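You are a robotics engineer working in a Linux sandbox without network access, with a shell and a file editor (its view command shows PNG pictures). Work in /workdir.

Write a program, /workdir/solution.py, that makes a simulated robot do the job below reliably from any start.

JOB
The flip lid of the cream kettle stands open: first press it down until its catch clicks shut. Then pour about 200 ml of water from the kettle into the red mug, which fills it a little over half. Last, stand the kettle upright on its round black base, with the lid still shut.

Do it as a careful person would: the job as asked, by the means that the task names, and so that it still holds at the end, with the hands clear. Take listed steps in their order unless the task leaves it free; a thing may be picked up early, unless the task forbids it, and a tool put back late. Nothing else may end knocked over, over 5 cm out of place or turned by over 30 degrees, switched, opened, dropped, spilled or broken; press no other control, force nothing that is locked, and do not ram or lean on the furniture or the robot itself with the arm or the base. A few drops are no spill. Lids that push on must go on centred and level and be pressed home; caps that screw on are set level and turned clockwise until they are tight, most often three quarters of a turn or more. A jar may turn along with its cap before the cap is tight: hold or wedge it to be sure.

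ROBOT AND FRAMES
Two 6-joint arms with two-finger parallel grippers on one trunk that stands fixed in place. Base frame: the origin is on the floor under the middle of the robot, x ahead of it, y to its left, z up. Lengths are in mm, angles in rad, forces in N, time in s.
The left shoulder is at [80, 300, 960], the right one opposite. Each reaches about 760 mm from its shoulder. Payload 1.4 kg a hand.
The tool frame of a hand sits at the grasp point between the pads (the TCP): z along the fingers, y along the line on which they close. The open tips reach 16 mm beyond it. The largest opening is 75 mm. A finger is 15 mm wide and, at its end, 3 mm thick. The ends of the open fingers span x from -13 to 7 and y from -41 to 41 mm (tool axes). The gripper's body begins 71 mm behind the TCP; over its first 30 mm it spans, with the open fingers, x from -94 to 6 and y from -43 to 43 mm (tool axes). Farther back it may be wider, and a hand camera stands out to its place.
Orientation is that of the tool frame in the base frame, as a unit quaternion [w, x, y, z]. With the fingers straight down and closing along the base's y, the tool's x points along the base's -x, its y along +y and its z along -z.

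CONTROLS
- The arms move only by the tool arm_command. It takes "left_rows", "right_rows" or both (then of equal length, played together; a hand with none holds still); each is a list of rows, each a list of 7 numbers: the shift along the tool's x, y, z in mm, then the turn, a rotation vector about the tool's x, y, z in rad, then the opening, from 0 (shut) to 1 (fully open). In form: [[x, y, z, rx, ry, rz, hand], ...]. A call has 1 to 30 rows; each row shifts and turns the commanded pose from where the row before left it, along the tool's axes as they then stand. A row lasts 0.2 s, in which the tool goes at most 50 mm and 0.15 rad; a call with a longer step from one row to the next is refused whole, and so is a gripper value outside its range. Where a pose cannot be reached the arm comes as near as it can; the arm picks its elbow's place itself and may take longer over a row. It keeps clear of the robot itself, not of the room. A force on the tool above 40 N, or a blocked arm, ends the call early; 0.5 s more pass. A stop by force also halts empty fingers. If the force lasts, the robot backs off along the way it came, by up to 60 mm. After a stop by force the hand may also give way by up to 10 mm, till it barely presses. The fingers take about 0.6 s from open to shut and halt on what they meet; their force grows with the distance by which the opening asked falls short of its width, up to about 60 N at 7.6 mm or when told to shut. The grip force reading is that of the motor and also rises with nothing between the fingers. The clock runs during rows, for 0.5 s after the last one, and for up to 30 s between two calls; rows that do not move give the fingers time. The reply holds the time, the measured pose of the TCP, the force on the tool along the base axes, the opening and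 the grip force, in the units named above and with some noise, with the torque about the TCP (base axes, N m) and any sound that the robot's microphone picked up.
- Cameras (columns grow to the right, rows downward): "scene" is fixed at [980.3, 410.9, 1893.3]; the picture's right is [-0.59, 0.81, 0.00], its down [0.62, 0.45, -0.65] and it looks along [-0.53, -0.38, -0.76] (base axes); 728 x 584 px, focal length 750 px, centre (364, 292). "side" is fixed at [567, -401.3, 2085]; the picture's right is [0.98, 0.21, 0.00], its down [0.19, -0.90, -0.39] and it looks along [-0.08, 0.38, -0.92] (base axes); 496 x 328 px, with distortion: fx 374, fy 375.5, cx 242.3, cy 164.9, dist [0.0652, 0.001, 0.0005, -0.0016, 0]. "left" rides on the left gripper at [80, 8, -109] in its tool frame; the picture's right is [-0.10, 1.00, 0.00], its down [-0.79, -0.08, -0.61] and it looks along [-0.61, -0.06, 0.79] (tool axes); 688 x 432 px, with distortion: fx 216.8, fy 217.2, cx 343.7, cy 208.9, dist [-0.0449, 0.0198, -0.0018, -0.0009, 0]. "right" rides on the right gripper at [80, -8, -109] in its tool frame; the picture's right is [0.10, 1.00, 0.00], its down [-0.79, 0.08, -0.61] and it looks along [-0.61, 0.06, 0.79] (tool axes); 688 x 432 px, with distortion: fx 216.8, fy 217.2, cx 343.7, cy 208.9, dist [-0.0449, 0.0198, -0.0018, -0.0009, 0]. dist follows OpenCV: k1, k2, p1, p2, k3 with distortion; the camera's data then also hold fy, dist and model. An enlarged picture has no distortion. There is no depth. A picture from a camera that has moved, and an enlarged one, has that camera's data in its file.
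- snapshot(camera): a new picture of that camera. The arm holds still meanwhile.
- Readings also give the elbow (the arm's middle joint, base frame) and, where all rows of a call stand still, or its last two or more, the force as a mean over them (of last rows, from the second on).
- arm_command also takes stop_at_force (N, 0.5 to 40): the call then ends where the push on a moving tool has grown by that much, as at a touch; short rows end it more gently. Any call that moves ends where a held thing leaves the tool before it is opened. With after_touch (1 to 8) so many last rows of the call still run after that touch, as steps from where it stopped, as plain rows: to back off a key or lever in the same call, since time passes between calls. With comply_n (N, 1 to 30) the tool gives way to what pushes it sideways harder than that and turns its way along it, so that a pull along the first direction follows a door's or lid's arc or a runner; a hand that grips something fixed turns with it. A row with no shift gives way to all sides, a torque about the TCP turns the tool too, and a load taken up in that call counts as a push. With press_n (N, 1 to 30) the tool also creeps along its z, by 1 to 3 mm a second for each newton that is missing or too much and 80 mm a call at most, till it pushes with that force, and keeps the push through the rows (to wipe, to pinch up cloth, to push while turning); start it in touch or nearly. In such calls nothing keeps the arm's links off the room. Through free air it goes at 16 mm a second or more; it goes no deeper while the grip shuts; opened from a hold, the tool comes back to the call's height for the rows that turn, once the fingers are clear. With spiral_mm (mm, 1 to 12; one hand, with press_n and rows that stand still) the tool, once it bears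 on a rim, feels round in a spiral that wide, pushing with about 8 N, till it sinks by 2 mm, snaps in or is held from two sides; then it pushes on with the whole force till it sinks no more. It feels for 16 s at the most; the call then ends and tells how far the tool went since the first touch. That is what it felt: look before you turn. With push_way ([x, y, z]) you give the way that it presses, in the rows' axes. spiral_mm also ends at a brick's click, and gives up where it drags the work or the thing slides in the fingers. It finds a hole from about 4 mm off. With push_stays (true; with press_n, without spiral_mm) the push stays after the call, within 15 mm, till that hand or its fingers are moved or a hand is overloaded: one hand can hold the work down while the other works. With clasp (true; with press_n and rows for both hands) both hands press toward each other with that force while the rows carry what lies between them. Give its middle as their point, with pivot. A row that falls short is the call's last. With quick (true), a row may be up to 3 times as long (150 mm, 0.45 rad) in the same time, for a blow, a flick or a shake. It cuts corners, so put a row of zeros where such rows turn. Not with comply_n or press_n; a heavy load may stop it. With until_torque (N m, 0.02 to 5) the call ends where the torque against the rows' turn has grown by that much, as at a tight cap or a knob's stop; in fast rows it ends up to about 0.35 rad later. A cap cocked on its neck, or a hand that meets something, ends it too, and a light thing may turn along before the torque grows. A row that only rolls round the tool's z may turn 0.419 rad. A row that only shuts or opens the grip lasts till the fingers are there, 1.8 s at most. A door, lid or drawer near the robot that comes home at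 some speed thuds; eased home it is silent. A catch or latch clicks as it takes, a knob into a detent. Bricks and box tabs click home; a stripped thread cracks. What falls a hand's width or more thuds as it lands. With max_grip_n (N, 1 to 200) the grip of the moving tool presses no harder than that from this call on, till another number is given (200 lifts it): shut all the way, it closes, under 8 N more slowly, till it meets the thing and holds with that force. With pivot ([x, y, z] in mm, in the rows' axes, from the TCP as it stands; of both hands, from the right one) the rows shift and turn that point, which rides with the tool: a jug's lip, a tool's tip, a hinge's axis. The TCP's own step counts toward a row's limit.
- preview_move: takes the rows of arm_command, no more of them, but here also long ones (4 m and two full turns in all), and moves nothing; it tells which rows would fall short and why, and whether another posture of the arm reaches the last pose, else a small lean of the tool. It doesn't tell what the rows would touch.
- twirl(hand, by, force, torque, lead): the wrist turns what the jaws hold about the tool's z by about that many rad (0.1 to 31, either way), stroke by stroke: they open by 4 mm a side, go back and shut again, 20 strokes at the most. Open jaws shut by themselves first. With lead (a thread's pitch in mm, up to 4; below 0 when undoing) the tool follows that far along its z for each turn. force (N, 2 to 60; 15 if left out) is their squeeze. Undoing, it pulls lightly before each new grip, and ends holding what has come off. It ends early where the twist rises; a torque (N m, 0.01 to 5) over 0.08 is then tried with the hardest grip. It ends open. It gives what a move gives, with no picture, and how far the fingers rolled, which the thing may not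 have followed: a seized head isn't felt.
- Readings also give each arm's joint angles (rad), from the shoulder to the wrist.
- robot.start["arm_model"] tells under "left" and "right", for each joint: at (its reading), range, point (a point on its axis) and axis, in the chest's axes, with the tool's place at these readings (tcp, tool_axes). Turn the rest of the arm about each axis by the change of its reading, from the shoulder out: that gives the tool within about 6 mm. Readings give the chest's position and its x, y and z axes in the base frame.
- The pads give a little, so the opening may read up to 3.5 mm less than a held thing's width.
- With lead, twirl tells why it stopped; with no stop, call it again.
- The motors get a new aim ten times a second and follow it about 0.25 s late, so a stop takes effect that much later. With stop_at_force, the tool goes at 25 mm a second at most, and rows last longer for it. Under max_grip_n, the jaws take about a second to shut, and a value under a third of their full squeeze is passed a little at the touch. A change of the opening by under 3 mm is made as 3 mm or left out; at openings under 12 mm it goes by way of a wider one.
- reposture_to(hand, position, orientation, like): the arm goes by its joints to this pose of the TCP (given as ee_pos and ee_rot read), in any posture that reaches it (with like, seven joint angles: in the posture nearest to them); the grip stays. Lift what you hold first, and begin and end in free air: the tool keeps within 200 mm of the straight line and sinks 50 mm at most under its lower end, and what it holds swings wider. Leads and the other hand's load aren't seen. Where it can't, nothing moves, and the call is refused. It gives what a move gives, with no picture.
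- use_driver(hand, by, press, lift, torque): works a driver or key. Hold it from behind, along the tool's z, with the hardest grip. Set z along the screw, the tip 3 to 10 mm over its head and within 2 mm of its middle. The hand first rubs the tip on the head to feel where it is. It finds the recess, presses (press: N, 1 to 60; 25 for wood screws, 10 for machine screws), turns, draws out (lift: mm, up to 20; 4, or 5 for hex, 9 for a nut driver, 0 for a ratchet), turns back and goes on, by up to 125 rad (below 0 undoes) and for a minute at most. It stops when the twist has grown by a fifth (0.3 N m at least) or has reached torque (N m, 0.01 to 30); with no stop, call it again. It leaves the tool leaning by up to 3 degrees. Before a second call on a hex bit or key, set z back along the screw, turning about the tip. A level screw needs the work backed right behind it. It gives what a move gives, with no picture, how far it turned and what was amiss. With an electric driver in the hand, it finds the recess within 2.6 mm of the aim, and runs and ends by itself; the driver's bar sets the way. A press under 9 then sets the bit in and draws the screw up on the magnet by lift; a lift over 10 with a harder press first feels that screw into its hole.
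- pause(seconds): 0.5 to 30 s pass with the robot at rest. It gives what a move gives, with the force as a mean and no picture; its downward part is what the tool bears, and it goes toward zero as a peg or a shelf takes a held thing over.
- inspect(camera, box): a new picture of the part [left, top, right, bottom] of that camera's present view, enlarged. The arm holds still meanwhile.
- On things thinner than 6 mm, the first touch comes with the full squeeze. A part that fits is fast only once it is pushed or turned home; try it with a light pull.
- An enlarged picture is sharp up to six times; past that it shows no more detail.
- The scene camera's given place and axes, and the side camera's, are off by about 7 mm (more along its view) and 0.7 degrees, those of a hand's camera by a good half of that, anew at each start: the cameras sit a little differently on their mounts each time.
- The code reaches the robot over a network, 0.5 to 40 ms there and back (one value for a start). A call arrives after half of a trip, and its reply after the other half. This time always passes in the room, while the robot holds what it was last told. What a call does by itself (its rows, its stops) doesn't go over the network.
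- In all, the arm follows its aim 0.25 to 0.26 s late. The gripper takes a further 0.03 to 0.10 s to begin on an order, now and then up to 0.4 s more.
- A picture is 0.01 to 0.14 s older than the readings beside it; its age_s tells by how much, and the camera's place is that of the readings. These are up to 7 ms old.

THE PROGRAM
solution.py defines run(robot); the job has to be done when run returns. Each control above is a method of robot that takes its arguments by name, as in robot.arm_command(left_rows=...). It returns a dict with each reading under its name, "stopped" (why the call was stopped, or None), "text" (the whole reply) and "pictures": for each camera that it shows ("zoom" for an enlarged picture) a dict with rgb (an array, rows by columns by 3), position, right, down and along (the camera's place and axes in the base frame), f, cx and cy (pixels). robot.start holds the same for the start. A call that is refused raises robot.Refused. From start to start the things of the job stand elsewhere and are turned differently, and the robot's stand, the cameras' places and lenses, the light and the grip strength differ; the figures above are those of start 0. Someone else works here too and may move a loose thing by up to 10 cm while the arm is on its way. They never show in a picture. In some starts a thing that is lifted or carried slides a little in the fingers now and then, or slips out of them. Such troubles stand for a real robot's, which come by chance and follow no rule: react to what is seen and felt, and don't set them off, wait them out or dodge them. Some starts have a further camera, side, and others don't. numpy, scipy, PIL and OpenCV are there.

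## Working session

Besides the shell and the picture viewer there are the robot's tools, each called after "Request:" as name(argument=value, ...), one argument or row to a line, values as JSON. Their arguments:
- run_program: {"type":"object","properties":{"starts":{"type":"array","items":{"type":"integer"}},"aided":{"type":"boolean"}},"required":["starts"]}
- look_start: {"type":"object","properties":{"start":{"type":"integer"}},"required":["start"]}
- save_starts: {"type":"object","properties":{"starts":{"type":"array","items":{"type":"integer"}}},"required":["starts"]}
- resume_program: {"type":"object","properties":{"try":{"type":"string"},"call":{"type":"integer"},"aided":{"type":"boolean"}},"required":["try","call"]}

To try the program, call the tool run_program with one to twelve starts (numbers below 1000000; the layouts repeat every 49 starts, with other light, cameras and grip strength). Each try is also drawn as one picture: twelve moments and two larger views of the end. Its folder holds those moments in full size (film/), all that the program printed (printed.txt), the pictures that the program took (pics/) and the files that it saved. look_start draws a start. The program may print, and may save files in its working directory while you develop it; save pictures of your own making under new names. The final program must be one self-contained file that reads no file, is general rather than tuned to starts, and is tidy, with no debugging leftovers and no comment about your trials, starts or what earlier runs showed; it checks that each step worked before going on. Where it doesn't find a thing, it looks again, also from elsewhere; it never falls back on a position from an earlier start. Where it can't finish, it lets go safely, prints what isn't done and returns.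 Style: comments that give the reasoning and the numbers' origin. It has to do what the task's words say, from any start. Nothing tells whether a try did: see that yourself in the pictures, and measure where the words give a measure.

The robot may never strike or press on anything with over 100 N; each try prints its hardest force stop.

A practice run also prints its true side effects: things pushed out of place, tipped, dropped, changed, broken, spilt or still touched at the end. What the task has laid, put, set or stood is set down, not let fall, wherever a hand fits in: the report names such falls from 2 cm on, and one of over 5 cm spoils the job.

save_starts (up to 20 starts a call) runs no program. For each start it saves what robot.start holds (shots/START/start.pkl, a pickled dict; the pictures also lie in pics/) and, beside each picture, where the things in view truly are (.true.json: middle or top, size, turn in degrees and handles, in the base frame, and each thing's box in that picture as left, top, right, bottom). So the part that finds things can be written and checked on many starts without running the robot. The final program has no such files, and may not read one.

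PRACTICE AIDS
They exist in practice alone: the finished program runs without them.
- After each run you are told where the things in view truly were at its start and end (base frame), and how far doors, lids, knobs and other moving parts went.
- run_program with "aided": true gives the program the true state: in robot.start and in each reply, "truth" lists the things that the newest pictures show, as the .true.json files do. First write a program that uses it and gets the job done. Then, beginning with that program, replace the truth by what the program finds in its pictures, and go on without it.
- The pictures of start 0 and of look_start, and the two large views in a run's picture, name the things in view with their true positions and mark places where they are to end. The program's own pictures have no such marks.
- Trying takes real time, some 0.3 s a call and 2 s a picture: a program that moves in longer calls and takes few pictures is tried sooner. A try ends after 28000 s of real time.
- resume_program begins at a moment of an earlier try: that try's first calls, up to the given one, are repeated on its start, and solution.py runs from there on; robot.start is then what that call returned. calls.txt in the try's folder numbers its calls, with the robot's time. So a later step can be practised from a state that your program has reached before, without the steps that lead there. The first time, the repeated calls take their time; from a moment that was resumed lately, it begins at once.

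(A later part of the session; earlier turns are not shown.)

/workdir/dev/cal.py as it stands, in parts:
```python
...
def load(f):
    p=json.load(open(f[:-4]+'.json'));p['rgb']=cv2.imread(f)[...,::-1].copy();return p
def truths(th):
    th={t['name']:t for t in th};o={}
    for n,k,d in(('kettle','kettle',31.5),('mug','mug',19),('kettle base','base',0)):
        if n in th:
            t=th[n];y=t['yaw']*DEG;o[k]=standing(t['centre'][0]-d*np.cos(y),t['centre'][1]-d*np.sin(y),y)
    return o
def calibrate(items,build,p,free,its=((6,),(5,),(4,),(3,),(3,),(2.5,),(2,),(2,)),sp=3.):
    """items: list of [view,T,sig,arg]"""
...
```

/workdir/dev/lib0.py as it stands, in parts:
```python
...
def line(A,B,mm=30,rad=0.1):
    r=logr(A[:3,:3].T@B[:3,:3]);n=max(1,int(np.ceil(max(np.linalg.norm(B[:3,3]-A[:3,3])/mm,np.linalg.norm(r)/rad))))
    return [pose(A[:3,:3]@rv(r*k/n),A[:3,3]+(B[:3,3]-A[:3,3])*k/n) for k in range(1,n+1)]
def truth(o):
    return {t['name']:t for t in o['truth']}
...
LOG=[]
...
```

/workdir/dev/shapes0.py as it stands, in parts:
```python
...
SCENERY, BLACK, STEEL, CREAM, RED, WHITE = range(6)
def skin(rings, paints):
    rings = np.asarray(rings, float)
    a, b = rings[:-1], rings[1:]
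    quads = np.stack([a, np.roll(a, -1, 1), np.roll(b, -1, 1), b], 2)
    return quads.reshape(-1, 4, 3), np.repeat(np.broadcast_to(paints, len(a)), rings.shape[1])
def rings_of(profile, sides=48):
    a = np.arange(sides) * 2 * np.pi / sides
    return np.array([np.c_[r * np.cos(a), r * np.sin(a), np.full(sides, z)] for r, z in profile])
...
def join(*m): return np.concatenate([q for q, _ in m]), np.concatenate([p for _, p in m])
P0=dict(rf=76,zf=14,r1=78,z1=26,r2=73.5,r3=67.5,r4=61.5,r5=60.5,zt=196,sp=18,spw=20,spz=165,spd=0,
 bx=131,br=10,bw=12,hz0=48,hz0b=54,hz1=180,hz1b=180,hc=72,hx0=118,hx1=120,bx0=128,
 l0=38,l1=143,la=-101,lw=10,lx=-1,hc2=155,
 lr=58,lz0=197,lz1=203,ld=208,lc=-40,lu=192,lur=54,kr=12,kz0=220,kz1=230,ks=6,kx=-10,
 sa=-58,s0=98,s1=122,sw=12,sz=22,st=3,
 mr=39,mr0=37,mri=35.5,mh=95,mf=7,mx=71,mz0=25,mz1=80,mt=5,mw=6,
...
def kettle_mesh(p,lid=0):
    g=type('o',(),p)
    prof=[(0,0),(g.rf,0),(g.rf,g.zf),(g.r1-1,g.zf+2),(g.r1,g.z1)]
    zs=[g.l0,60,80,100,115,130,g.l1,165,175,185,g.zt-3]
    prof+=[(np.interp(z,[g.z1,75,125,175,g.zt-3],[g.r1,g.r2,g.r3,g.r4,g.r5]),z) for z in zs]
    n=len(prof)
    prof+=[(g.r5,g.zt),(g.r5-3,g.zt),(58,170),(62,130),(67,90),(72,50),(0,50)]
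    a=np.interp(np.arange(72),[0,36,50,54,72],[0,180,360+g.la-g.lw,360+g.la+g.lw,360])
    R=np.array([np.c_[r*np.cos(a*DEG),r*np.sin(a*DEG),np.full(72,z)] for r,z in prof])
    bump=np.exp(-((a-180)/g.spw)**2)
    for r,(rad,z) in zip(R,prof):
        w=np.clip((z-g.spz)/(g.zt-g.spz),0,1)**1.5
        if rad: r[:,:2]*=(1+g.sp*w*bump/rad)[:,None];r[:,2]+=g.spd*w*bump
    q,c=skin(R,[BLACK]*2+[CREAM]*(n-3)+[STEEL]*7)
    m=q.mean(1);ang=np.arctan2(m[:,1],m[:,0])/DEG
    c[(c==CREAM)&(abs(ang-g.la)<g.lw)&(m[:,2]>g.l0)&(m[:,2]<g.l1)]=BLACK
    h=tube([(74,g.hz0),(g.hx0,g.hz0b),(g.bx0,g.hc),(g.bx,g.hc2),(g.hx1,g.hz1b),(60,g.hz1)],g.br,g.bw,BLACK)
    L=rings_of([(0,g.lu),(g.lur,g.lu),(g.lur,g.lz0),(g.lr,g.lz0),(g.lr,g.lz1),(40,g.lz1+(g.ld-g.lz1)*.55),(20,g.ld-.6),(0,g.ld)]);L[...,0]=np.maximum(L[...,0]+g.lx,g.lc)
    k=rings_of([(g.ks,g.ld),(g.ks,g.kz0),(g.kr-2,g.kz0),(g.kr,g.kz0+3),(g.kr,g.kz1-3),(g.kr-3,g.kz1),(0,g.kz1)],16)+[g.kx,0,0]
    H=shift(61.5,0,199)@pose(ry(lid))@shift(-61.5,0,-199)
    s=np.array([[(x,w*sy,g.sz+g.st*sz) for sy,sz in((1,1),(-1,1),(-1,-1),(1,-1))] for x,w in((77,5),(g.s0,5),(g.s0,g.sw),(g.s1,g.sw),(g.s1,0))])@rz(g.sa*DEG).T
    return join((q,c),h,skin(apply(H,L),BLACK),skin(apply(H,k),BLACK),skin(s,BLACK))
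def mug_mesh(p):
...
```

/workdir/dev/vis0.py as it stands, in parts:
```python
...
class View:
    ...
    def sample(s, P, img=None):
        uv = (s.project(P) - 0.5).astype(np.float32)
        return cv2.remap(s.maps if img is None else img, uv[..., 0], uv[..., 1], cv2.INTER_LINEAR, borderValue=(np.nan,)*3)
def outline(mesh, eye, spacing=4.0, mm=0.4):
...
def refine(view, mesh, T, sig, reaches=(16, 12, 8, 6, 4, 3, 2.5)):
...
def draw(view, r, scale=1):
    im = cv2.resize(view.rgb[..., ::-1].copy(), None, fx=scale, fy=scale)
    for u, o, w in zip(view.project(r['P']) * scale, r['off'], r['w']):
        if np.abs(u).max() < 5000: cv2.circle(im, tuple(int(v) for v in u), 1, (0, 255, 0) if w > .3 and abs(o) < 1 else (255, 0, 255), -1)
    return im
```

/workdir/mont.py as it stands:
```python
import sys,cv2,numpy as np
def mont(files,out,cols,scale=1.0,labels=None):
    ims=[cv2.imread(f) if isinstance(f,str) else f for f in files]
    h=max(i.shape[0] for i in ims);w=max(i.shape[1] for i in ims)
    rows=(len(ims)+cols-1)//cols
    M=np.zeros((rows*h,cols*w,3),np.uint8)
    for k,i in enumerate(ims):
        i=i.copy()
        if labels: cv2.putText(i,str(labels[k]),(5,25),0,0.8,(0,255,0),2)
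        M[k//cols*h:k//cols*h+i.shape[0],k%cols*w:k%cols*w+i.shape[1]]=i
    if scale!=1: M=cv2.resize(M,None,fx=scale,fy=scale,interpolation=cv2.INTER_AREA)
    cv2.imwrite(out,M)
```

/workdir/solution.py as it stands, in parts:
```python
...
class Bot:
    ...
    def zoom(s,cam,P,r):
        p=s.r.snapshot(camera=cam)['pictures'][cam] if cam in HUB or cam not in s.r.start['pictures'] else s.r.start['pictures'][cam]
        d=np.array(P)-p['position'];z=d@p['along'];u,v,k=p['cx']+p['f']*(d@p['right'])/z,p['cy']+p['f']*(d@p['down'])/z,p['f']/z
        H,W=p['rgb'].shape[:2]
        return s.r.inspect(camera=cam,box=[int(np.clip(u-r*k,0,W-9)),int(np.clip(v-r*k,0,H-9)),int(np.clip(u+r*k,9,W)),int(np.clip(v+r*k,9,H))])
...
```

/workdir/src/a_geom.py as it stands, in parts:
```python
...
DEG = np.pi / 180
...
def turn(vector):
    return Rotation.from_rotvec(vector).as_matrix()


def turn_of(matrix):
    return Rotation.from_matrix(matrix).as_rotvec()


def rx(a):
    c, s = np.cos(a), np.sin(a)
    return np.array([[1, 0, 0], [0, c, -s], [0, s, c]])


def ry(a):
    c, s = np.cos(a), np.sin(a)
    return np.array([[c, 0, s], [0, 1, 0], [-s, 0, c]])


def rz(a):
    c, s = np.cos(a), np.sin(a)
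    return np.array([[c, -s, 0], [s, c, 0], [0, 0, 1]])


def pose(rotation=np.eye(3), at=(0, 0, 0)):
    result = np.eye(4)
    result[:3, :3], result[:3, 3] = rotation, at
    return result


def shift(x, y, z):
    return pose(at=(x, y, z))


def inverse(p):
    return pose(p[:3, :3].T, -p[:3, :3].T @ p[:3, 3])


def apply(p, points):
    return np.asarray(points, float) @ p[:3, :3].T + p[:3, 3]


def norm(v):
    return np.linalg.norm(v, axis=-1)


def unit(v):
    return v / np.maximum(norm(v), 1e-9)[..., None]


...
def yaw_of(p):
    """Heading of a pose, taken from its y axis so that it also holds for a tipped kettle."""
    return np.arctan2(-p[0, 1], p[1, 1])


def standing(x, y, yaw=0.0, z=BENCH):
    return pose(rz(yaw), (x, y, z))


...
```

View /workdir/v/a.png

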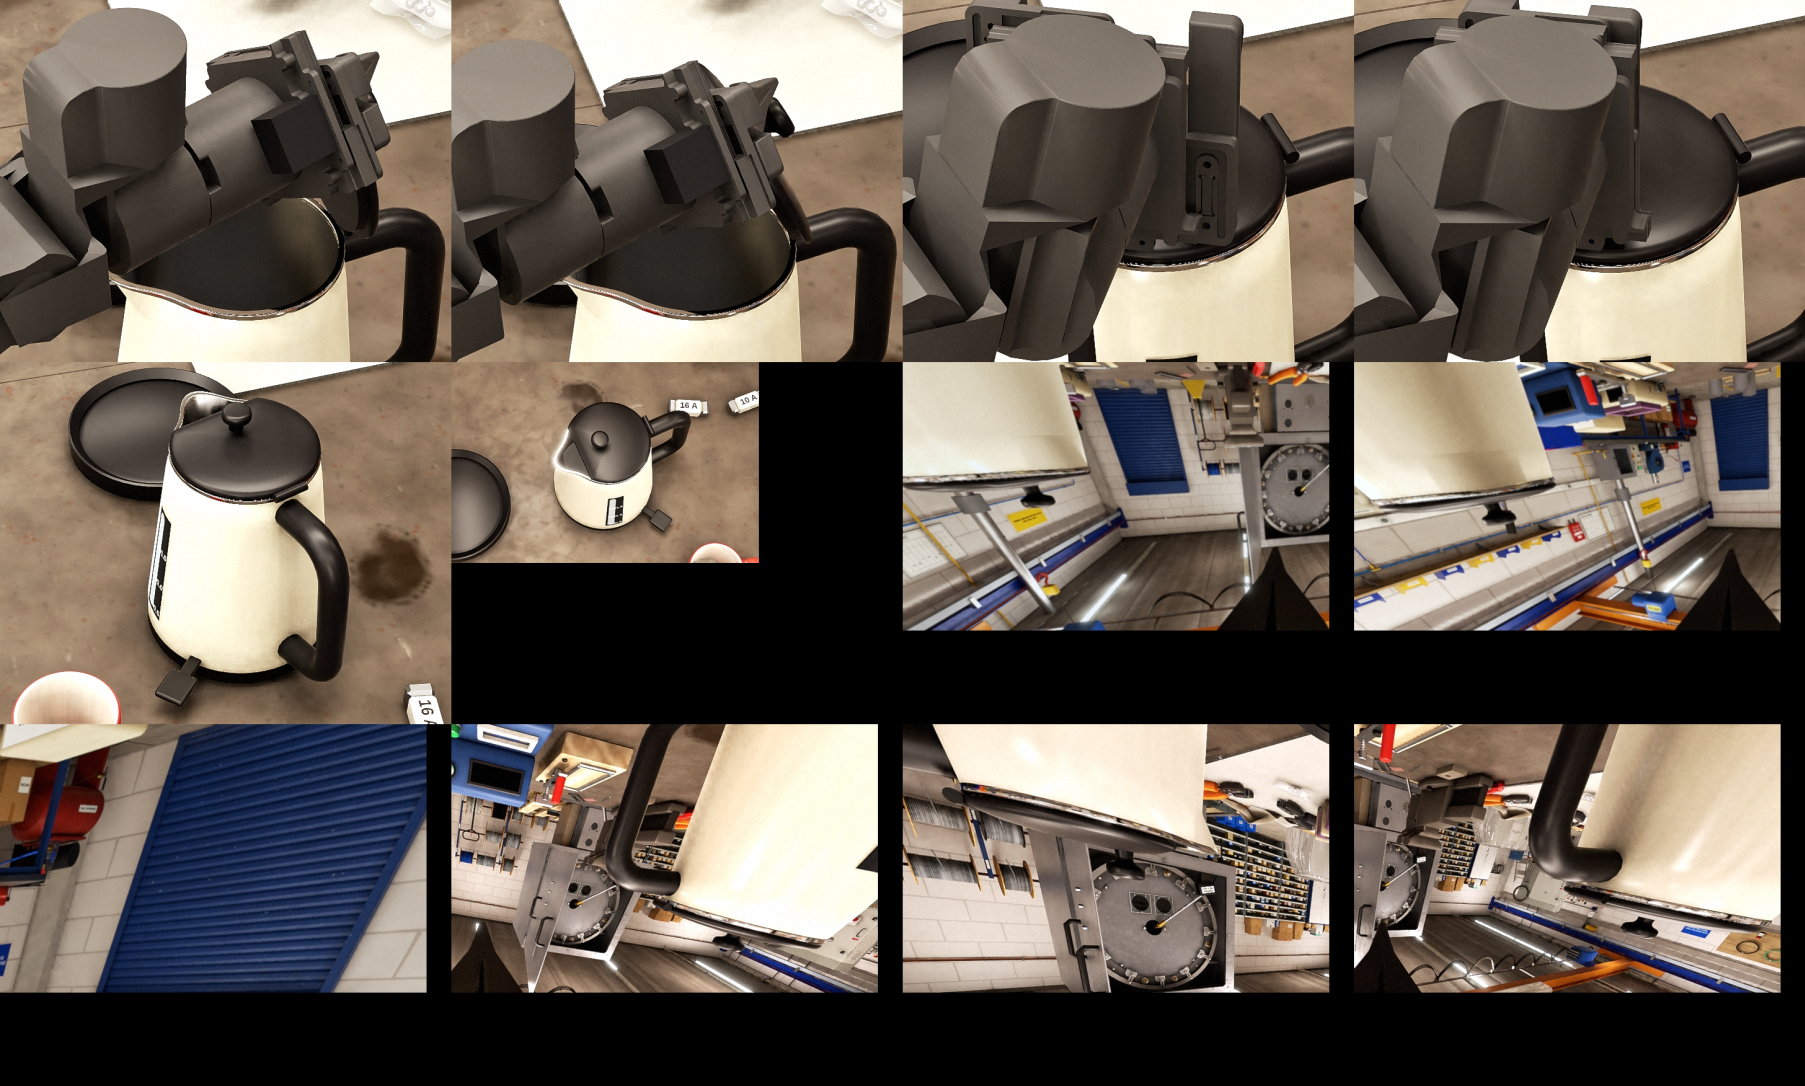

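```bash
cd /workdir && ls runs/012_start25/pics | grep png | tr '\n' ' '; tail -n 22 runs/012_start25/solution.py; cat runs/013_start17/printed.txt | cut -c1-170; python -c "
from mont import mont;import glob
f=sorted(glob.glob('runs/012_start25/pics/*zoom.png'))[:4]+sorted(glob.glob('runs/013_start17/pics/0[1-9]*right.png'))[:4];print(f)
mont(f,'v/a.png',4,0.62)"
```

```text
000_left.png 000_right.png 000_scene.png 000_side.png 005_zoom.png 007_zoom.png 010_zoom.png def loaded(h,K,G,w,com=(8,0,70)):
    q=ik(h,K@G)
    return None if q is None else q-tau(h,q,app(K,com),[0,0,-w])/KP
def run(robot):
    b=JBot(robot)
    b.joint('right',pose(aim(0,20*D),[350,-300,1150]),grip=0.35)
    b.joint('left',pose(aim(0,0),[420,300,1150]),grip=0.35)
    for roll in (0,-60,80):
        b.joint('left',pose(aim(-30*D,0,roll*D),[500,200,1150]))
        b.zoom('scene',b.T('left')[:3,3]-b.T('left')[:3,2]*90,170)
    h='left'
    b.joint('left',pose(aim(0,0),[420,400,1050]))
    for T in (pose(aim(15*D,12*D),[470,420,945]),pose(aim(-40*D,30*D),[580,500,945])):
        b.joint(h,pose(p=[0,0,80])@T,grip=0);b.joint(h,T)
        q=ik(h,T)
        for w in np.arange(4,22,1.0):
            b.qpath(h,[q-tau(h,q,T[:3,3],[0,0,w])/KP]) if w==4 else None
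            c=b.cmd[h];qc=q-tau(h,q,T[:3,3],[0,0,w])/KP
            b.qpath(h,[qc]);d=diff(fk(h,qc),b.T(h))
            print(w,((ik(h,b.T(h))-qc)/D).round(1),np.linalg.norm(d[:3]).round(1),np.linalg.norm(d[3:]).round(1),b.o['left_ft_force'])
            if b.o['stopped']:break
        b.lin(h,pose(p=[0,0,100])@b.cmd[h])
K [461.  -2. 930.] yaw -78.4 pour 0.1 side 0.0
  !! None ['heard: click']
at dq [ 0.3 -0.8  0.8  0.2 -0.6  0.4] tau [ 0.28 -0.68  1.21  0.31 -0.01  0.03] w 52.5 K [471.   0. 930.] yaw -70.1 pour -0.3 side -0.1
shut dq [ 0.5 -0.8  0.5  0.5  0.5 -1. ] tau [ 0.44 -0.45  0.89  0.32 -0.05 -0.19] w 20.7 K [472.  -4. 930.] yaw -70.1 pour 0.1 side 0.0
lift dq [ 0.3  3.3  4.1  6.7 -3.6 -7.5] tau [ 1.53  6.12  7.63  2.9   0.84 -1.02] w 20.7 K [468.  -2. 967.] yaw -26.9 pour -3.1 side 0.6
     [-2.5  3.4  3.4 -0.4 -2.8  0.9] [-13.9, -3.4, -15.9] [ 15.  27.  90. -16.  41.  -8.]
pause dq [ 0.3  3.3  3.9  6.9 -3.6 -7.7] tau [ 0.75  5.83  5.64  1.9   0.12 -1.2 ] w 20.7 K [469.  -3. 967.] yaw -26.7 pour -3.0 side 0.4
     [-3.1  3.4  3.3 -0.4 -2.8  0.7] [-6.0, -1.2, -13.8] [ 15.  27.  90. -16.  41.  -8.]
z60 dq [ 0.2  4.5  3.9  6.3 -3.5 -7.5] tau [ 1.11  6.87  6.66  2.34  0.22 -1.23] w 20.7 K [471.  -2. 988.] yaw -26.7 pour -3.2 side -0.0
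     [-3.   3.2  4.  -0.2 -2.5  0.7] [-7.2, -1.1, -16.3] [ 15.  27.  85. -10.  41.  -8.]
z30 dq [ 0.3  3.6  2.1  7.9 -3.6 -7.6] tau [-0.68  4.86  2.38  0.26 -1.04 -1.48] w 20.7 K [473.  -2. 973.] yaw -26.9 pour -2.5 side 0.7
     [-3.6  3.9  3.5 -0.2 -2.6  0.9] [5.4, 1.6, -9.7] [ 15.  27.  88. -15.  41.  -8.]
['runs/012_start25/pics/005_zoom.png', 'runs/012_start25/pics/007_zoom.png', 'runs/012_start25/pics/010_zoom.png', 'runs/013_start17/pics/010_right.png', 'runs/013_start17/pics/013_right.png', 'runs/013_start17/pics/015_right.png', 'runs/013_start17/pics/022_right.png']
```

View /workdir/v/a.png

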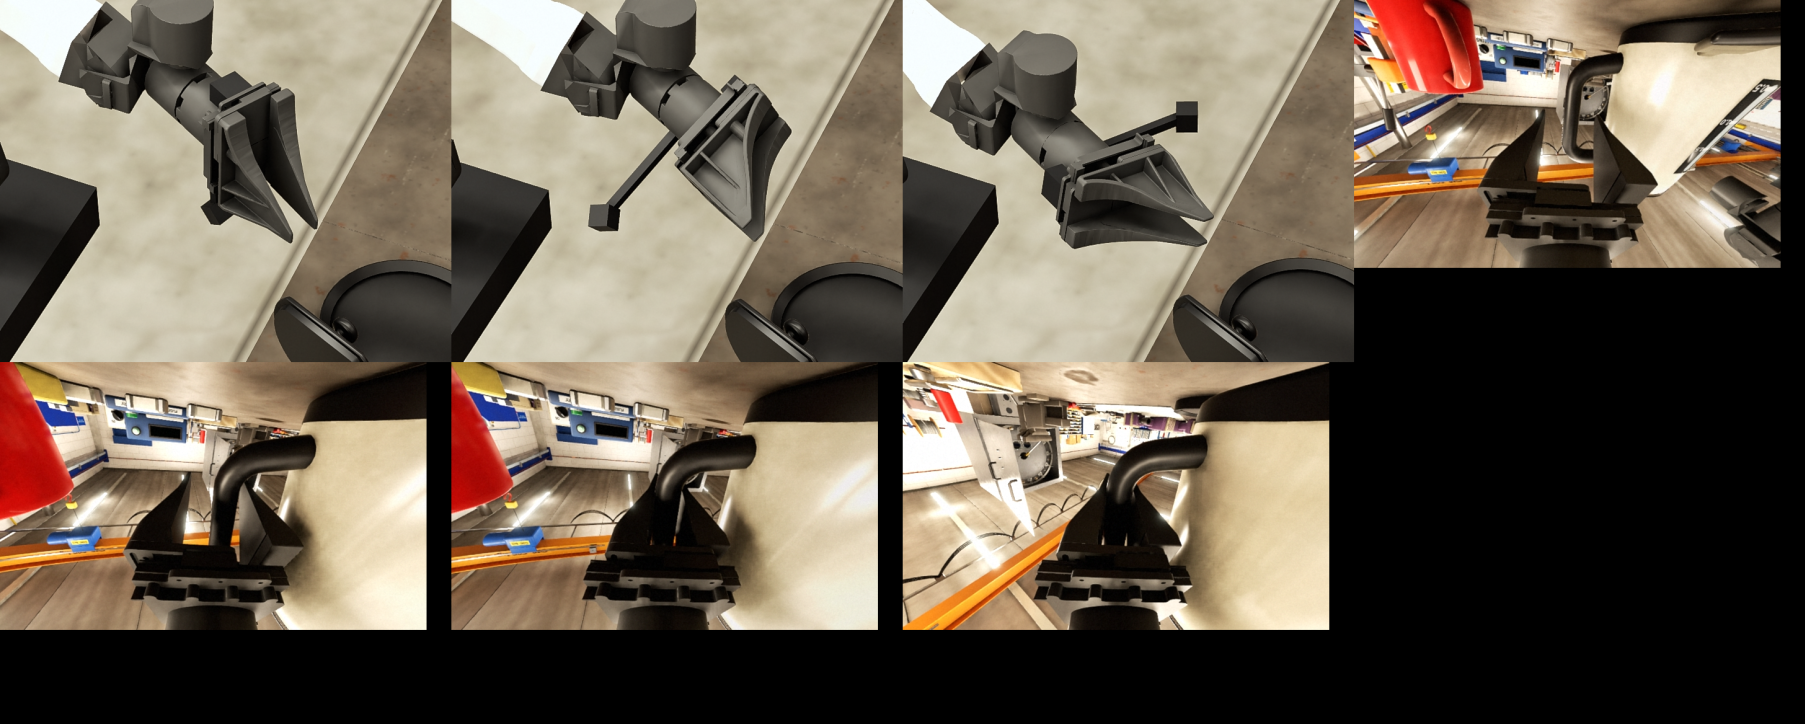

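```bash
cd /workdir && cat >> dev/vis0.py <<'EOF'
def contrast(view, P, N, C, d):
    a, b = view.sample(P - d * N), view.sample(P + d * N)
    return np.nan_to_num(np.tanh(((a - b) * C).sum(-1) / 0.4))
def coarse(view, mesh, T, span, step=3.):
    p, n, C, _ = outline(mesh, apply(inverse(T), view.eye), 8.)
    P, N = apply(T, p), n @ T[:3, :3].T
    z = unit(P.mean(0) - view.eye); x = unit(np.cross(z, [0.1, 0.2, 1])); y = np.cross(z, x)
    g = np.arange(-span, span + 1, step); S = (g[:, None, None] * x + g[None, :, None] * y).reshape(-1, 3)
    k = norm(P - view.eye) / norm(P.mean(0) - view.eye)
    sc = contrast(view, P + S[:, None] * k[:, None], N, C, step * 1.2).mean(1)
    s = S[sc.argmax()]
    return shift(*view.eye) @ pose(turn(np.cross(z, s) / norm(P.mean(0) - view.eye))) @ shift(*-view.eye) @ T
EOF
python - <<'EOF'
s=open('/workdir/dev/shapes0.py').read()
s=s.replace("prof=[(0,0),(g.rf,0),(g.rf,g.zf),(g.r1-1,g.zf+2),(g.r1,g.z1)]","prof=[(0,0),(g.rf0,0),(g.rf,g.zf-.5),(g.r0,g.zf),(g.r1,g.z1)]").replace("P0=dict(rf=76,","P0=dict(rf0=76,r0=77,rf=76,")
s=s.replace("skin(s,BLACK))","skin(s,BLACK),skin(rings_of([(0,-g.hl),(g.hr,-g.hl),(g.hr,g.hl),(0,g.hl)],12)@rx(90*DEG).T+[61.5,0,199],BLACK))").replace("sa=-58,","hl=15,hr=4,sa=-58,")
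s=s.replace("165,175,185,g.zt-3]","165,175,185,g.zb]").replace("[g.z1,75,125,175,g.zt-3]","[g.z1,75,125,175,g.zb]").replace("zt=196,","zt=196,zb=193,").replace("prof+=[(g.r5,g.zt),(g.r5-3,g.zt),(58,170)","prof+=[(g.r6,g.zt-1),(g.r6-3,g.zt),(58,170)").replace("r5=60.5,","r5=60.5,r6=60,")
open('/workdir/dev/shapes0.py','w').write(s)
EOF
cat > t.py <<'EOF'
exec(open('dev/cal.py').read())
p={**P0,**json.load(open('dev/p1.json'))};p.update(zf=20,z1=28,rf=77,r5=60,kx=-15)
items=[]
for s in (3,5,21,30,15,31):
  tr=truths(json.load(open(f'runs/005_start{s}/truth.json')))
  for n in (1,4):
    v=View(load(f'runs/005_start{s}/pics/00{n}_zoom.png'));sig=np.array([10,10,10,.01,.01,.02])
    T,r=refine(v,kettle_mesh(p,82*DEG),tr['kettle'],sig*2,(24,20,16,12,8,6,4,3))
    items.append([v,T,sig,(81.8*DEG,),tr['kettle']])
K=standing(598,-54,-72.6*DEG)
for f,K in [('019_start3/pics/%s_zoom'%n,K) for n in ('040','041','045','048','055','058','062')]+[('013_start17/pics/010_right',standing(461,-2,-78.4*DEG)),('013_start17/pics/013_right',standing(471,0,-70.1*DEG))]:
    v=View(load(f'runs/{f}.png'));sig=np.array([15,15,15,.05,.05,.05]);m=kettle_mesh(p,0)
    T,r=refine(v,m,coarse(v,m,K,30),sig,(12,10,8,6,4,3))
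    items.append([v,T,sig,(0,),K])
free='rf0 r0 rf zf r2 r3 r4 r5 r6 zb sp spw spz spd bx0 br bw hz0 hz0b hz1 hz1b hc hc2 hx0 hx1 l0 l1 la lw lx lr lz0 lz1 ld lc lu lur kr kz0 kz1 ks kx sa s0 s1 sw sz st hl hr'.split()
p,res=calibrate(items,kettle_mesh,p,free,its=((5,),(4,),(3,),(3,),(2.5,),(2,),(2,)))
print({k:p[k] for k in free});json.dump(p,open('dev/p2.json','w'))
for it in items[12:]: print(it[1][:3,3]-it[4][:3,3],turn_of(it[1][:3,:3]@it[4][:3,:3].T)/DEG)
mont([draw(items[i][0],res[i])[:432,:688] if i>13 else draw(items[i][0],res[i])[60:520,:688] for i in (12,15,16,17,19,20)],'v/a.png',3,0.9)
EOF
python t.py | tail -12
```

```text
[0.78 0.65 0.69 0.61 0.78 0.64 0.75 0.64 0.64 0.62 0.77 0.73 0.71 0.64 0.35 0.53 0.54 0.58 0.61 0.48 0.54]
[0.78 0.65 0.67 0.6  0.77 0.64 0.75 0.66 0.63 0.6  0.8  0.74 0.7  0.66 0.32 0.57 0.55 0.61 0.66 0.48 0.55]
{'rf0': 77.07, 'r0': 79.3, 'rf': 78.07, 'zf': 17.83, 'r2': 75.18, 'r3': 68.07, 'r4': 63.59, 'r5': 59.75, 'r6': 58.41, 'zb': 193.39, 'sp': 17.85, 'spw': 18.29, 'spz': 164.63, 'spd': 3.84, 'bx0': 127.03, 'br': 11.3, 'bw': 11.33, 'hz0': 35.98, 'hz0b': 49.32, 'hz1': 177.97, 'hz1b': 185.28, 'hc': 82.47, 'hc2': 146.61, 'hx0': 125.47, 'hx1': 108.96, 'l0': 34.71, 'l1': 145.63, 'la': -102.53, 'lw': 9.88, 'lx': -0.95, 'lr': 58.85, 'lz0': 199.73, 'lz1': 202.54, 'ld': 205.75, 'lc': -43.4, 'lu': 194.18, 'lur': 54.01, 'kr': 12.04, 'kz0': 219.79, 'kz1': 227.55, 'ks': 5.2, 'kx': -14.81, 'sa': -60.1, 's0': 103.41, 's1': 126.82, 'sw': 12.79, 'sz': 22.44, 'st': 1.73, 'hl': 14.31, 'hr': 4.03}
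[16.58 13.86  2.57] [-0.24 -0.58 -0.27]
[ 3.54  0.34 -8.28] [ 0.14  0.26 -0.6 ]
[13.36 -8.2  16.95] [-0.83 -2.41 -3.57]
[  2.75  -5.43 -34.32] [1.61 3.12 2.93]
[ 6.48 17.64 32.32] [ 5.07 -1.47 -3.83]
[-52.57 -10.82   2.75] [3.8  1.77 1.95]
[-5.12 15.58 23.59] [ 3.9   0.74 -2.7 ]
[-4.63 12.07 18.06] [ 3.49 -1.98 -0.7 ]
[-6.49  7.21  7.22] [-0.54 -2.07  0.45]
```

View /workdir/v/a.png

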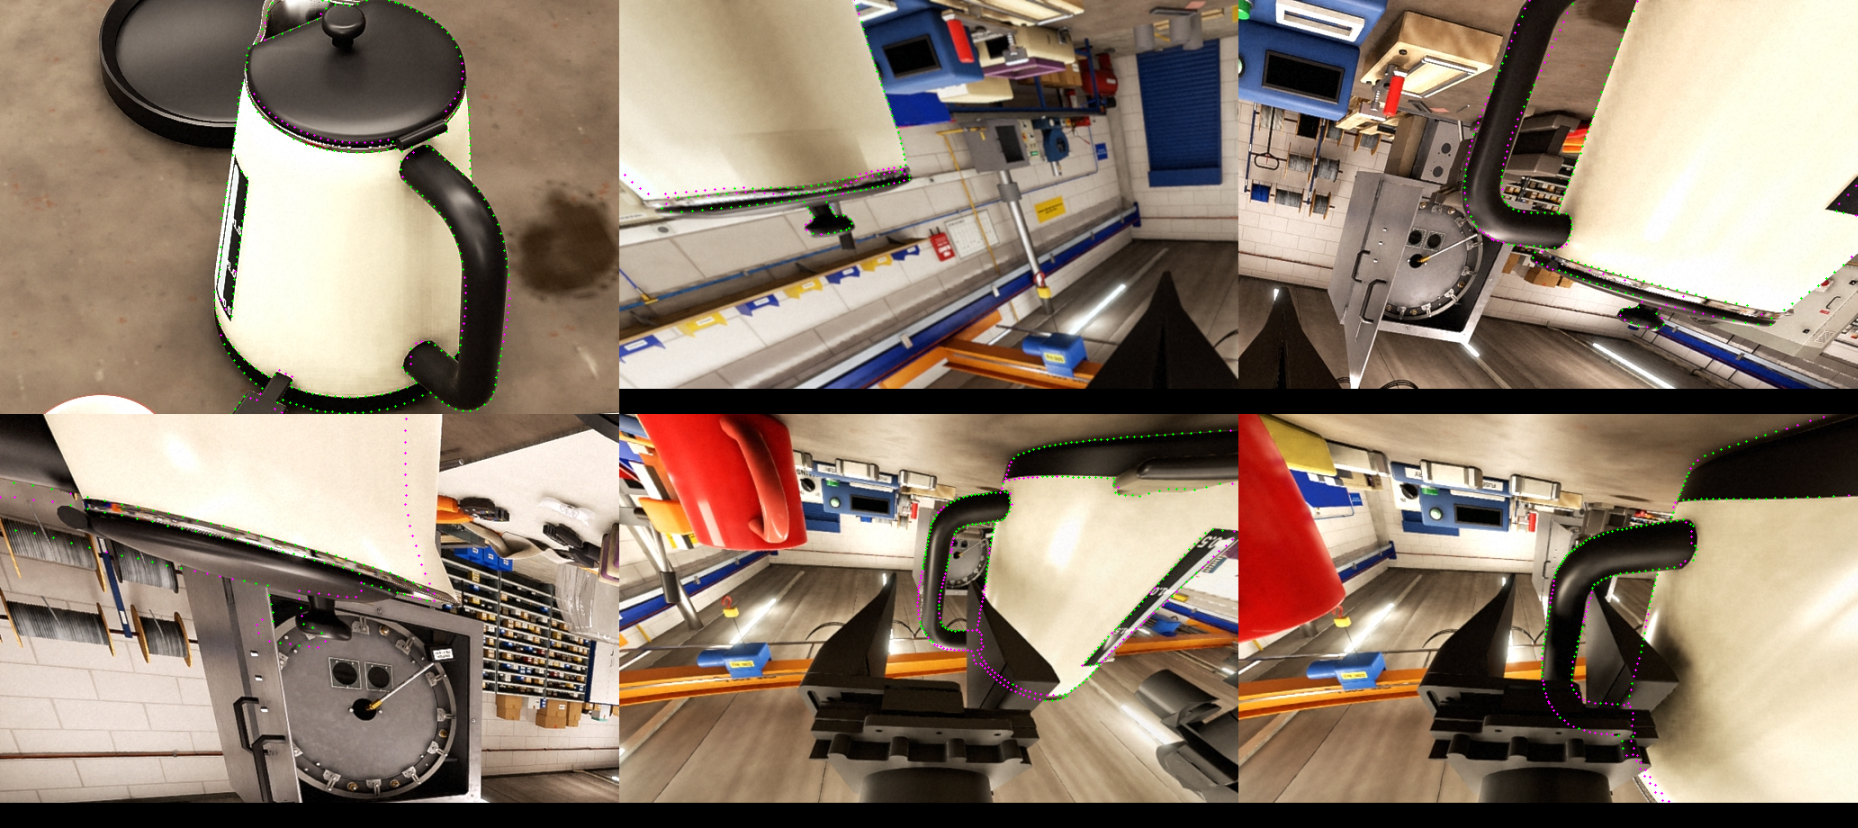

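```bash
cd /workdir && cat > t.py <<'EOF'
exec(open('dev/cal.py').read())
FWD=np.array([[0,0,1.],[0,1,0],[-1,0,0]])
ims=[]
for n,roll in(('007',-60),('010',80)):
    v=View(load(f'runs/012_start25/pics/{n}_zoom.png'))
    T=pose(rz(-30*DEG)@rx(roll*DEG)@FWD,[500,200,1150]);e=apply(inverse(T),v.eye);print(unit(e))
    z,x=np.meshgrid(np.arange(-230,50,.33),np.arange(-120,120,.33))
    im=v.sample(apply(T,np.stack([x,np.full_like(x,np.sign(e[1])*14),z],-1)),v.rgb[...,::-1].copy())
    im=(255*(im/255.)**0.6).astype(np.uint8)
    for k in range(-220,50,20): cv2.line(im,(int((k+230)*3.03),0),(int((k+230)*3.03),730),(0,160,0),1);cv2.putText(im,str(k),(int((k+230)*3.03),12),0,.4,(0,0,255))
    for k in range(-100,120,20): cv2.line(im,(0,int((k+120)*3.03)),(900,int((k+120)*3.03)),(0,160,0),1);cv2.putText(im,str(k),(0,int((k+120)*3.03)),0,.4,(0,0,255))
    ims.append(im)
mont(ims,'v/a.png',2,1)
EOF
python t.py
```

```text
[ 0.04 -0.85  0.53]
[-0.57  0.63  0.53]
```

View /workdir/v/a.png

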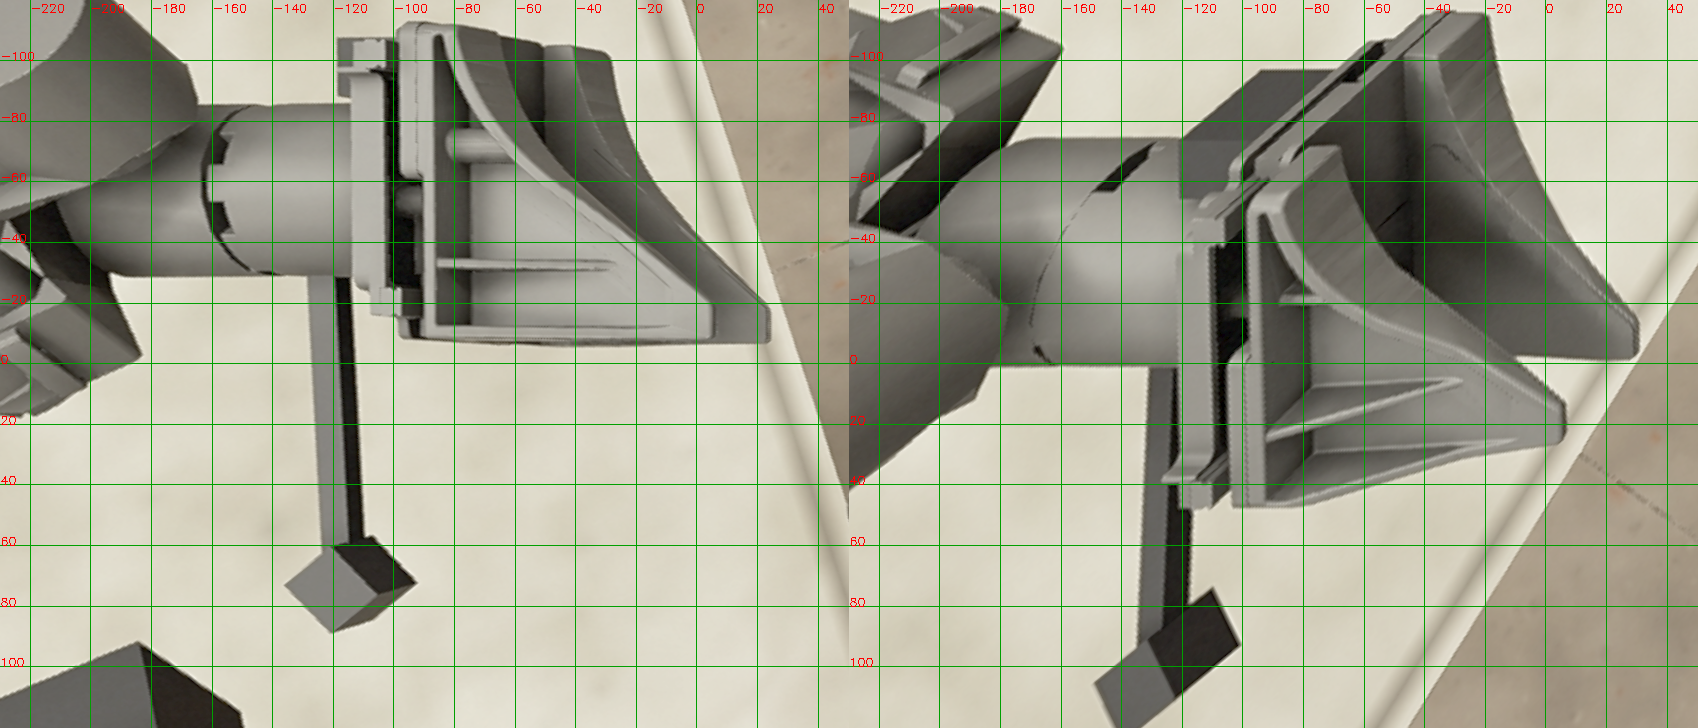

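```bash
cd /workdir
cat > src/b_arm.py <<'EOF'

# ---------------------------------------------------------------- the arms
# Link lengths and ranges are those of the robot's arm_model. The joints are, in order:
# swing, shoulder, elbow, wrist pitch, wrist yaw, roll.

HUB = {"left": np.array([60.0, 300, 960]), "right": np.array([60.0, -300, 960])}
OTHER = {"left": "right", "right": "left"}
LOW = np.array([-2.0, -1.536, 0.3, -1.536, -1.536, -2.059])  # the elbow is straight at 0.24
HIGH = np.array([2.0, 2.059, 3.054, 1.536, 1.536, 2.059])
STIFFNESS = np.array([80.0, 80, 80, 10, 10, 10])  # N m per rad: a load bends each joint by this
UP = np.array([0.0, 0, 1])


def chain(hand, q):
    """Tool poses, joint points and joint axes for any array of joint vectors."""
    q = np.moveaxis(np.asarray(q, float), -1, 0)[..., None]
    out = np.cos(q[0]) * [1, 0, 0] + np.sin(q[0]) * [0, 1, 0]
    side = np.cos(q[0]) * [0, 1, 0] - np.sin(q[0]) * [1, 0, 0]

    def pitched(angle):
        return out * np.cos(angle) - UP * np.sin(angle), out * np.sin(angle) + UP * np.cos(angle)

    shoulder = HUB[hand] + 20 * out
    elbow = shoulder + 264 * pitched(q[1])[1]
    ahead, above = pitched(q[1] + q[2] - np.pi / 2)
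    wrist = elbow + 245 * ahead + 60 * above
    ahead, above = pitched(q[1] + q[2] + q[3] - np.pi / 2)
    cross = wrist + 73.9 * ahead
    z = ahead * np.cos(q[4]) + side * np.sin(q[4])
    level = side * np.cos(q[4]) - ahead * np.sin(q[4])
    y = level * np.cos(q[5]) + above * np.sin(q[5])
    x = level * np.sin(q[5]) - above * np.cos(q[5])
    tool = np.zeros(x.shape[:-1] + (4, 4))
    tool[..., :3, :] = np.stack([x, y, z, cross + 43.7 * x + 166.5 * z], -1)
    tool[..., 3, 3] = 1
    points = np.stack([HUB[hand] + 0 * out, shoulder, elbow, wrist, cross, cross], -2)
    return tool, points, np.stack([UP + 0 * out, side, side, side, above, z], -2)


def tool_at(hand, q):
    return chain(hand, q)[0]


def joints_for(hand, tool):
    """Joint vectors for any array of tool poses, with NaN where the arm is too short."""
    x, y, z, tcp = np.moveaxis(np.asarray(tool)[..., :3, :], -1, 0)
    cross = tcp - 43.7 * x - 166.5 * z - HUB[hand]
    swing = np.arctan2(cross[..., 1], cross[..., 0])
    out = unit(cross * [1, 1, 0])
    pitch = np.arctan2(-z[..., 2], (z * out).sum(-1))
    yaw = np.arcsin(np.clip((z * np.cross(UP, out)).sum(-1), -1, 1))
    above = out * np.sin(pitch)[..., None] + UP * np.cos(pitch)[..., None]
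    roll = np.arctan2((y * above).sum(-1), -(x * above).sum(-1))
    far = norm(cross[..., :2]) - 20 - 73.9 * np.cos(pitch)
    high = cross[..., 2] + 73.9 * np.sin(pitch)
    upper, fore = 264, np.hypot(245, 60)
    cosine = (far ** 2 + high ** 2 - upper ** 2 - fore ** 2) / (2 * upper * fore)
    bend = np.arccos(np.where(np.abs(cosine) <= 1, cosine, np.nan))
    shoulder = np.arctan2(far, high) - np.arctan2(fore * np.sin(bend), upper + fore * cosine)
    elbow = bend + np.arctan2(60, 245)
    return np.stack([swing, shoulder, elbow, pitch - shoulder - elbow + np.pi / 2, yaw, roll], -1)


def slack(q):
    """How far (rad) the tightest joint is from its limit; negative where out of reach."""
    return np.nan_to_num(np.minimum(q - LOW, HIGH - q).min(-1), nan=-9)


def sag(hand, q, point, weight):
    """The angles by which a weight (N) that hangs at a point bends the joints."""
    _, points, axes = chain(hand, q)
    levers = (np.asarray(point)[..., None, :] - points) / 1000
    return (axes * np.cross(levers, -weight * UP)).sum(-1) / STIFFNESS


def aim(heading, pitch, roll=0.0):
    """Tool axes with the fingers along a heading, pitched down; unrolled, the camera is below."""
    return rz(heading) @ ry(pitch) @ rx(roll) @ np.array([[0, 0, 1.0], [0, 1, 0], [-1, 0, 0]])


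def camera_mount(hand):
    """The hand camera's right, down and view axes and its place, in the tool frame."""
    s = 1 if hand == "left" else -1
    along = unit(np.array([-0.61, -0.061 * s, 0.79]))
    right = unit(np.array([-0.1 * s, 1, 0]))
    return pose(np.column_stack([right, np.cross(along, right), along]), (80, 8 * s, -109))


# Balls (x, y, z, radius; tool frame) that cover one shut finger, and the rest of the hand.
FINGER = np.array([[0, 2, 8, 10], [-10, 5, -14, 17], [-12, 10, -45, 22], [-45, 10, -45, 20],
                   [-76, 12, -62, 20]], float)
PALM = np.array([[-20, 22, -86, 28], [-20, -22, -86, 28], [-68, 22, -86, 28], [-68, -22, -86, 28],
                 [-44, 0, -125, 33], [-44, 0, -166, 42], [15, 0, -114, 14], [48, 0, -114, 14],
                 [87, 0, -110, 18]], float)
FINGERS, CAMERA = slice(0, 2 * len(FINGER)), 2 * len(FINGER) + len(PALM) - 1


def arm_balls(hand, q, opening):
    """Centres and radii of the balls round the fingers, the hand and the links."""
    tool, points, _ = chain(hand, q)
    finger = FINGER + [0, 37.5 * opening, 0, 0]
    own = np.vstack([finger, finger * [1, -1, 1, 1], PALM])
    centres = own[:, :3] @ np.swapaxes(tool[..., :3, :3], -1, -2) + tool[..., None, :3, 3]
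    shoulder, elbow, wrist = (points[..., [i], :] for i in (1, 2, 3))
    t = np.linspace(0, 1, 6)[:, None]
    links = [wrist + t * (elbow - wrist), elbow + t[1:] * (shoulder - elbow)]
    return np.concatenate([centres] + links, -2), np.r_[own[:, 3], np.full(11, 48.0)]

EOF
cat > src/e_room.py <<'EOF'

# ---------------------------------------------------------------- clearances

def can_gap(points, radius, height):
    """Signed distance from an upright can that stands on the origin."""
    out = np.hypot(points[..., 0], points[..., 1]) - radius
    up = np.abs(points[..., 2] - height / 2) - height / 2
    return np.hypot(np.maximum(out, 0), np.maximum(up, 0)) + np.minimum(np.maximum(out, up), 0)


def balls_gap(points, balls):
    return (norm(points[..., None, :] - balls[:, :3]) - balls[:, 3]).min(-1)


# Handle, knob, spout and switch of the kettle, and its open lid, as balls in the kettle's frame.
KETTLE_BALLS = np.array([[92, 0, 42, 14], [116, 0, 54, 14], [128, 0, 78, 14], [129, 0, 102, 14],
                         [130, 0, 126, 14], [128, 0, 150, 14], [115, 0, 171, 14], [88, 0, 181, 16],
                         [-15, 0, 220, 13], [-66, 0, 188, 14], [56, -98, 22, 18]], float)
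LID_BALLS = np.array([[57, 0, 228, 30], [53, 34, 255, 27], [53, -34, 255, 27], [50, 22, 283, 22],
                      [50, -22, 283, 22], [72, 0, 277, 15]], float)


def kettle_gap(points, lid_open=False):
    body = can_gap(points, np.interp(points[..., 2], (40, 196), (79, 61)), 206)
    balls = np.vstack([KETTLE_BALLS, LID_BALLS]) if lid_open else KETTLE_BALLS
    return np.minimum(body, balls_gap(points, balls))


def mug_gap(points):
    return np.minimum(can_gap(points, 40, 95), balls_gap(points, np.array([[52, 0, 55, 28.0]])))

EOF
cat > dev/e11.py <<'EOF'
import json,pickle
exec(open('/workdir/dev/truthlib.py').read())
def run(robot):
    tr=true_things(robot.start);K,M=tr['kettle'],tr['mug'];rng=np.random.default_rng(0)
    b=MiniBot(robot);LOG=[]
    def gap(h,q):
        c,r=arm_balls(h,q,0.);oc,orr=arm_balls(OTHER[h],b.q[OTHER[h]],1.)
        g=np.minimum.reduce([kettle_gap(apply(inverse(K),c),True),mug_gap(apply(inverse(M),c)),np.where(c[...,0]>300,c[...,2]-960,999),balls_gap(c,np.c_[oc,orr])+np.where(np.arange(len(r))>24,999,0)])-r
        return g.min(-1)
    home=np.array([0,-0.5,1.3,1.0,0,0])
    for h in HUB: b.go(h,[home],0)
    for h in HUB:
        q=rng.uniform(np.maximum(LOW,[-1,-.6,.6,-1.3,-1.35,-1.9]),np.minimum(HIGH,[1,1.2,2.4,1.3,1.35,1.9]),(60000,6))
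        cam=tool_at(h,q)@camera_mount(h)
        P=apply(K,[[78,0,0],[-78,0,0],[0,78,0],[0,-78,0],[140,0,100],[55,50,290],[55,-50,290],[-78,0,196]])
        d=(P-cam[:,None,:3,3])@cam[:,:3,:3];u,v=d[...,0]/np.maximum(d[...,2],1),d[...,1]/np.maximum(d[...,2],1)
        ok=((abs(u)<1.4)&(v>-.85)&(v<.9)&((v<.05)|(abs(u)>.3+v))).all(1)&(d[...,2].min(1)>80)&(norm(d).mean(1)<480)&(abs(np.sign(u).sum(1))+10*(v<.05).all(1)>7)
        q=q[ok];q=q[gap(h,q)>60];print(h,len(q));n=0
        for x in q:
            if gap(h,np.linspace(b.q[h],x,25)).min()<50: continue
            b.go(h,[x]);robot.snapshot(camera=h);LOG.append(dict(h=h,qc=x,q=joints_for(h,b.read(h)),K=K));n+=1
            if n==9:break
        if gap(h,np.linspace(b.q[h],home,25)).min()>30: b.go(h,[home])
    pickle.dump(LOG,open('log.pkl','wb'))
EOF
cat > dev/truthlib.py <<'EOF'
np.set_printoptions(precision=2,suppress=True,linewidth=200)
def true_things(o):
    th={t['name']:t for t in (o['truth'] if isinstance(o,dict) else o)};out={}
    k=th.get('kettle');l=th.get('kettle lid')
    if k:
        A=[[31.5,0,98],[125.5,0,113]];B=[k['centre'],k['handles'][0]]
        if l: A+=[[61.5,0,199],[31.5,0,98]];B+=[l['pivot'],k['centre']]
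        A=np.array(A,float);B=np.array(B,float);a=A-A.mean(0);b=B-B.mean(0)
        if l: a=np.vstack([a,[0,100,0]]);b=np.vstack([b,100*np.array(l['axis'])])
        else: a=np.vstack([a,[0,0,100]]);b=np.vstack([b,[0,0,100]])
        R=Rotation.align_vectors(b,a)[0].as_matrix();out['kettle']=pose(R,B.mean(0)-R@A.mean(0))
    for n,key,d in(('mug','mug',19),('kettle base','base',0)):
        if n in th:
            t=th[n];y=t['yaw']*DEG;out[key]=standing(t['centre'][0]-d*np.cos(y),t['centre'][1]-d*np.sin(y),y)
    return out
def kdesc(K):
    R=K[:3,:3];yaw=yaw_of(K);M=rz(-yaw)@R
    return '%s yaw %.1f tilt %.1f side %.1f'%(K[:3,3].round(0),yaw/DEG,np.arctan2(-M[0,2],M[0,0])/DEG,np.arcsin(R[2,1])/DEG)
def pdiff(A,B): return np.r_[B[:3,3]-A[:3,3],turn_of(B[:3,:3]@A[:3,:3].T)/DEG].round(1)
class MiniBot:
    def __init__(s,robot):
        s.r=robot;s.o=robot.start;s.q={h:joints_for(h,s.read(h)) for h in HUB};s.g={h:1. for h in HUB}
    def read(s,h):
        w,x,y,z=s.o[h+'_ee_rot'];return pose(Rotation.from_quat([x,y,z,w]).as_matrix(),s.o[h+'_ee_pos'])
    def go(s,h,qs,g=None):
        if g is not None:s.g[h]=g
        rows=[]
        for q in qs:
            for n in range(1,200):
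                T=tool_at(h,np.linspace(s.q[h],q,n+1));d=[inverse(a)@b for a,b in zip(T,T[1:])];R=[np.r_[x[:3,3],turn_of(x[:3,:3]),s.g[h]] for x in d]
                if max(norm(r[:3]) for r in R)<45 and max(norm(r[3:6]) for r in R)<.14:break
            rows+=[r.tolist() for r in R];s.q[h]=q
        for i in range(0,len(rows),30):
            s.o=s.r.arm_command(**{h+'_rows':rows[i:i+30]})
            if s.o['stopped'] or 'reach' in s.o['text']: print('!!',s.o['text'][-200:])
EOF
cat src/a_geom.py src/b_arm.py src/e_room.py dev/e11.py > solution.py && python - <<'EOF'
exec(open('/workdir/solution.py').read())
g={};exec(open('/workdir/dev/lib0.py').read(),g)
q=np.random.uniform(-1,1,(5,6))*.8+[0,.4,1.5,0,0,0]
print(max(abs(tool_at('left',x)-g['fk']('left',x)).max() for x in q),abs(joints_for('left',tool_at('left',q))-q).max(),abs(camera_mount('right')-g['CAM']['right']).max())
print(sag('left',q[0],[400,200,1000],10),g['tau']('left',q[0],np.array([400,200,1000]),[0,0,-10])/g['KP'],arm_balls('left',q,1.)[0].shape)
EOF
```

```text
2.2737367544323206e-13 3.3306690738754696e-15 0.0008240964277227425
[ 0.    0.04  0.02 -0.07  0.14 -0.06] [ 0.    0.04  0.02 -0.07  0.14 -0.06] (5, 30, 3)
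```

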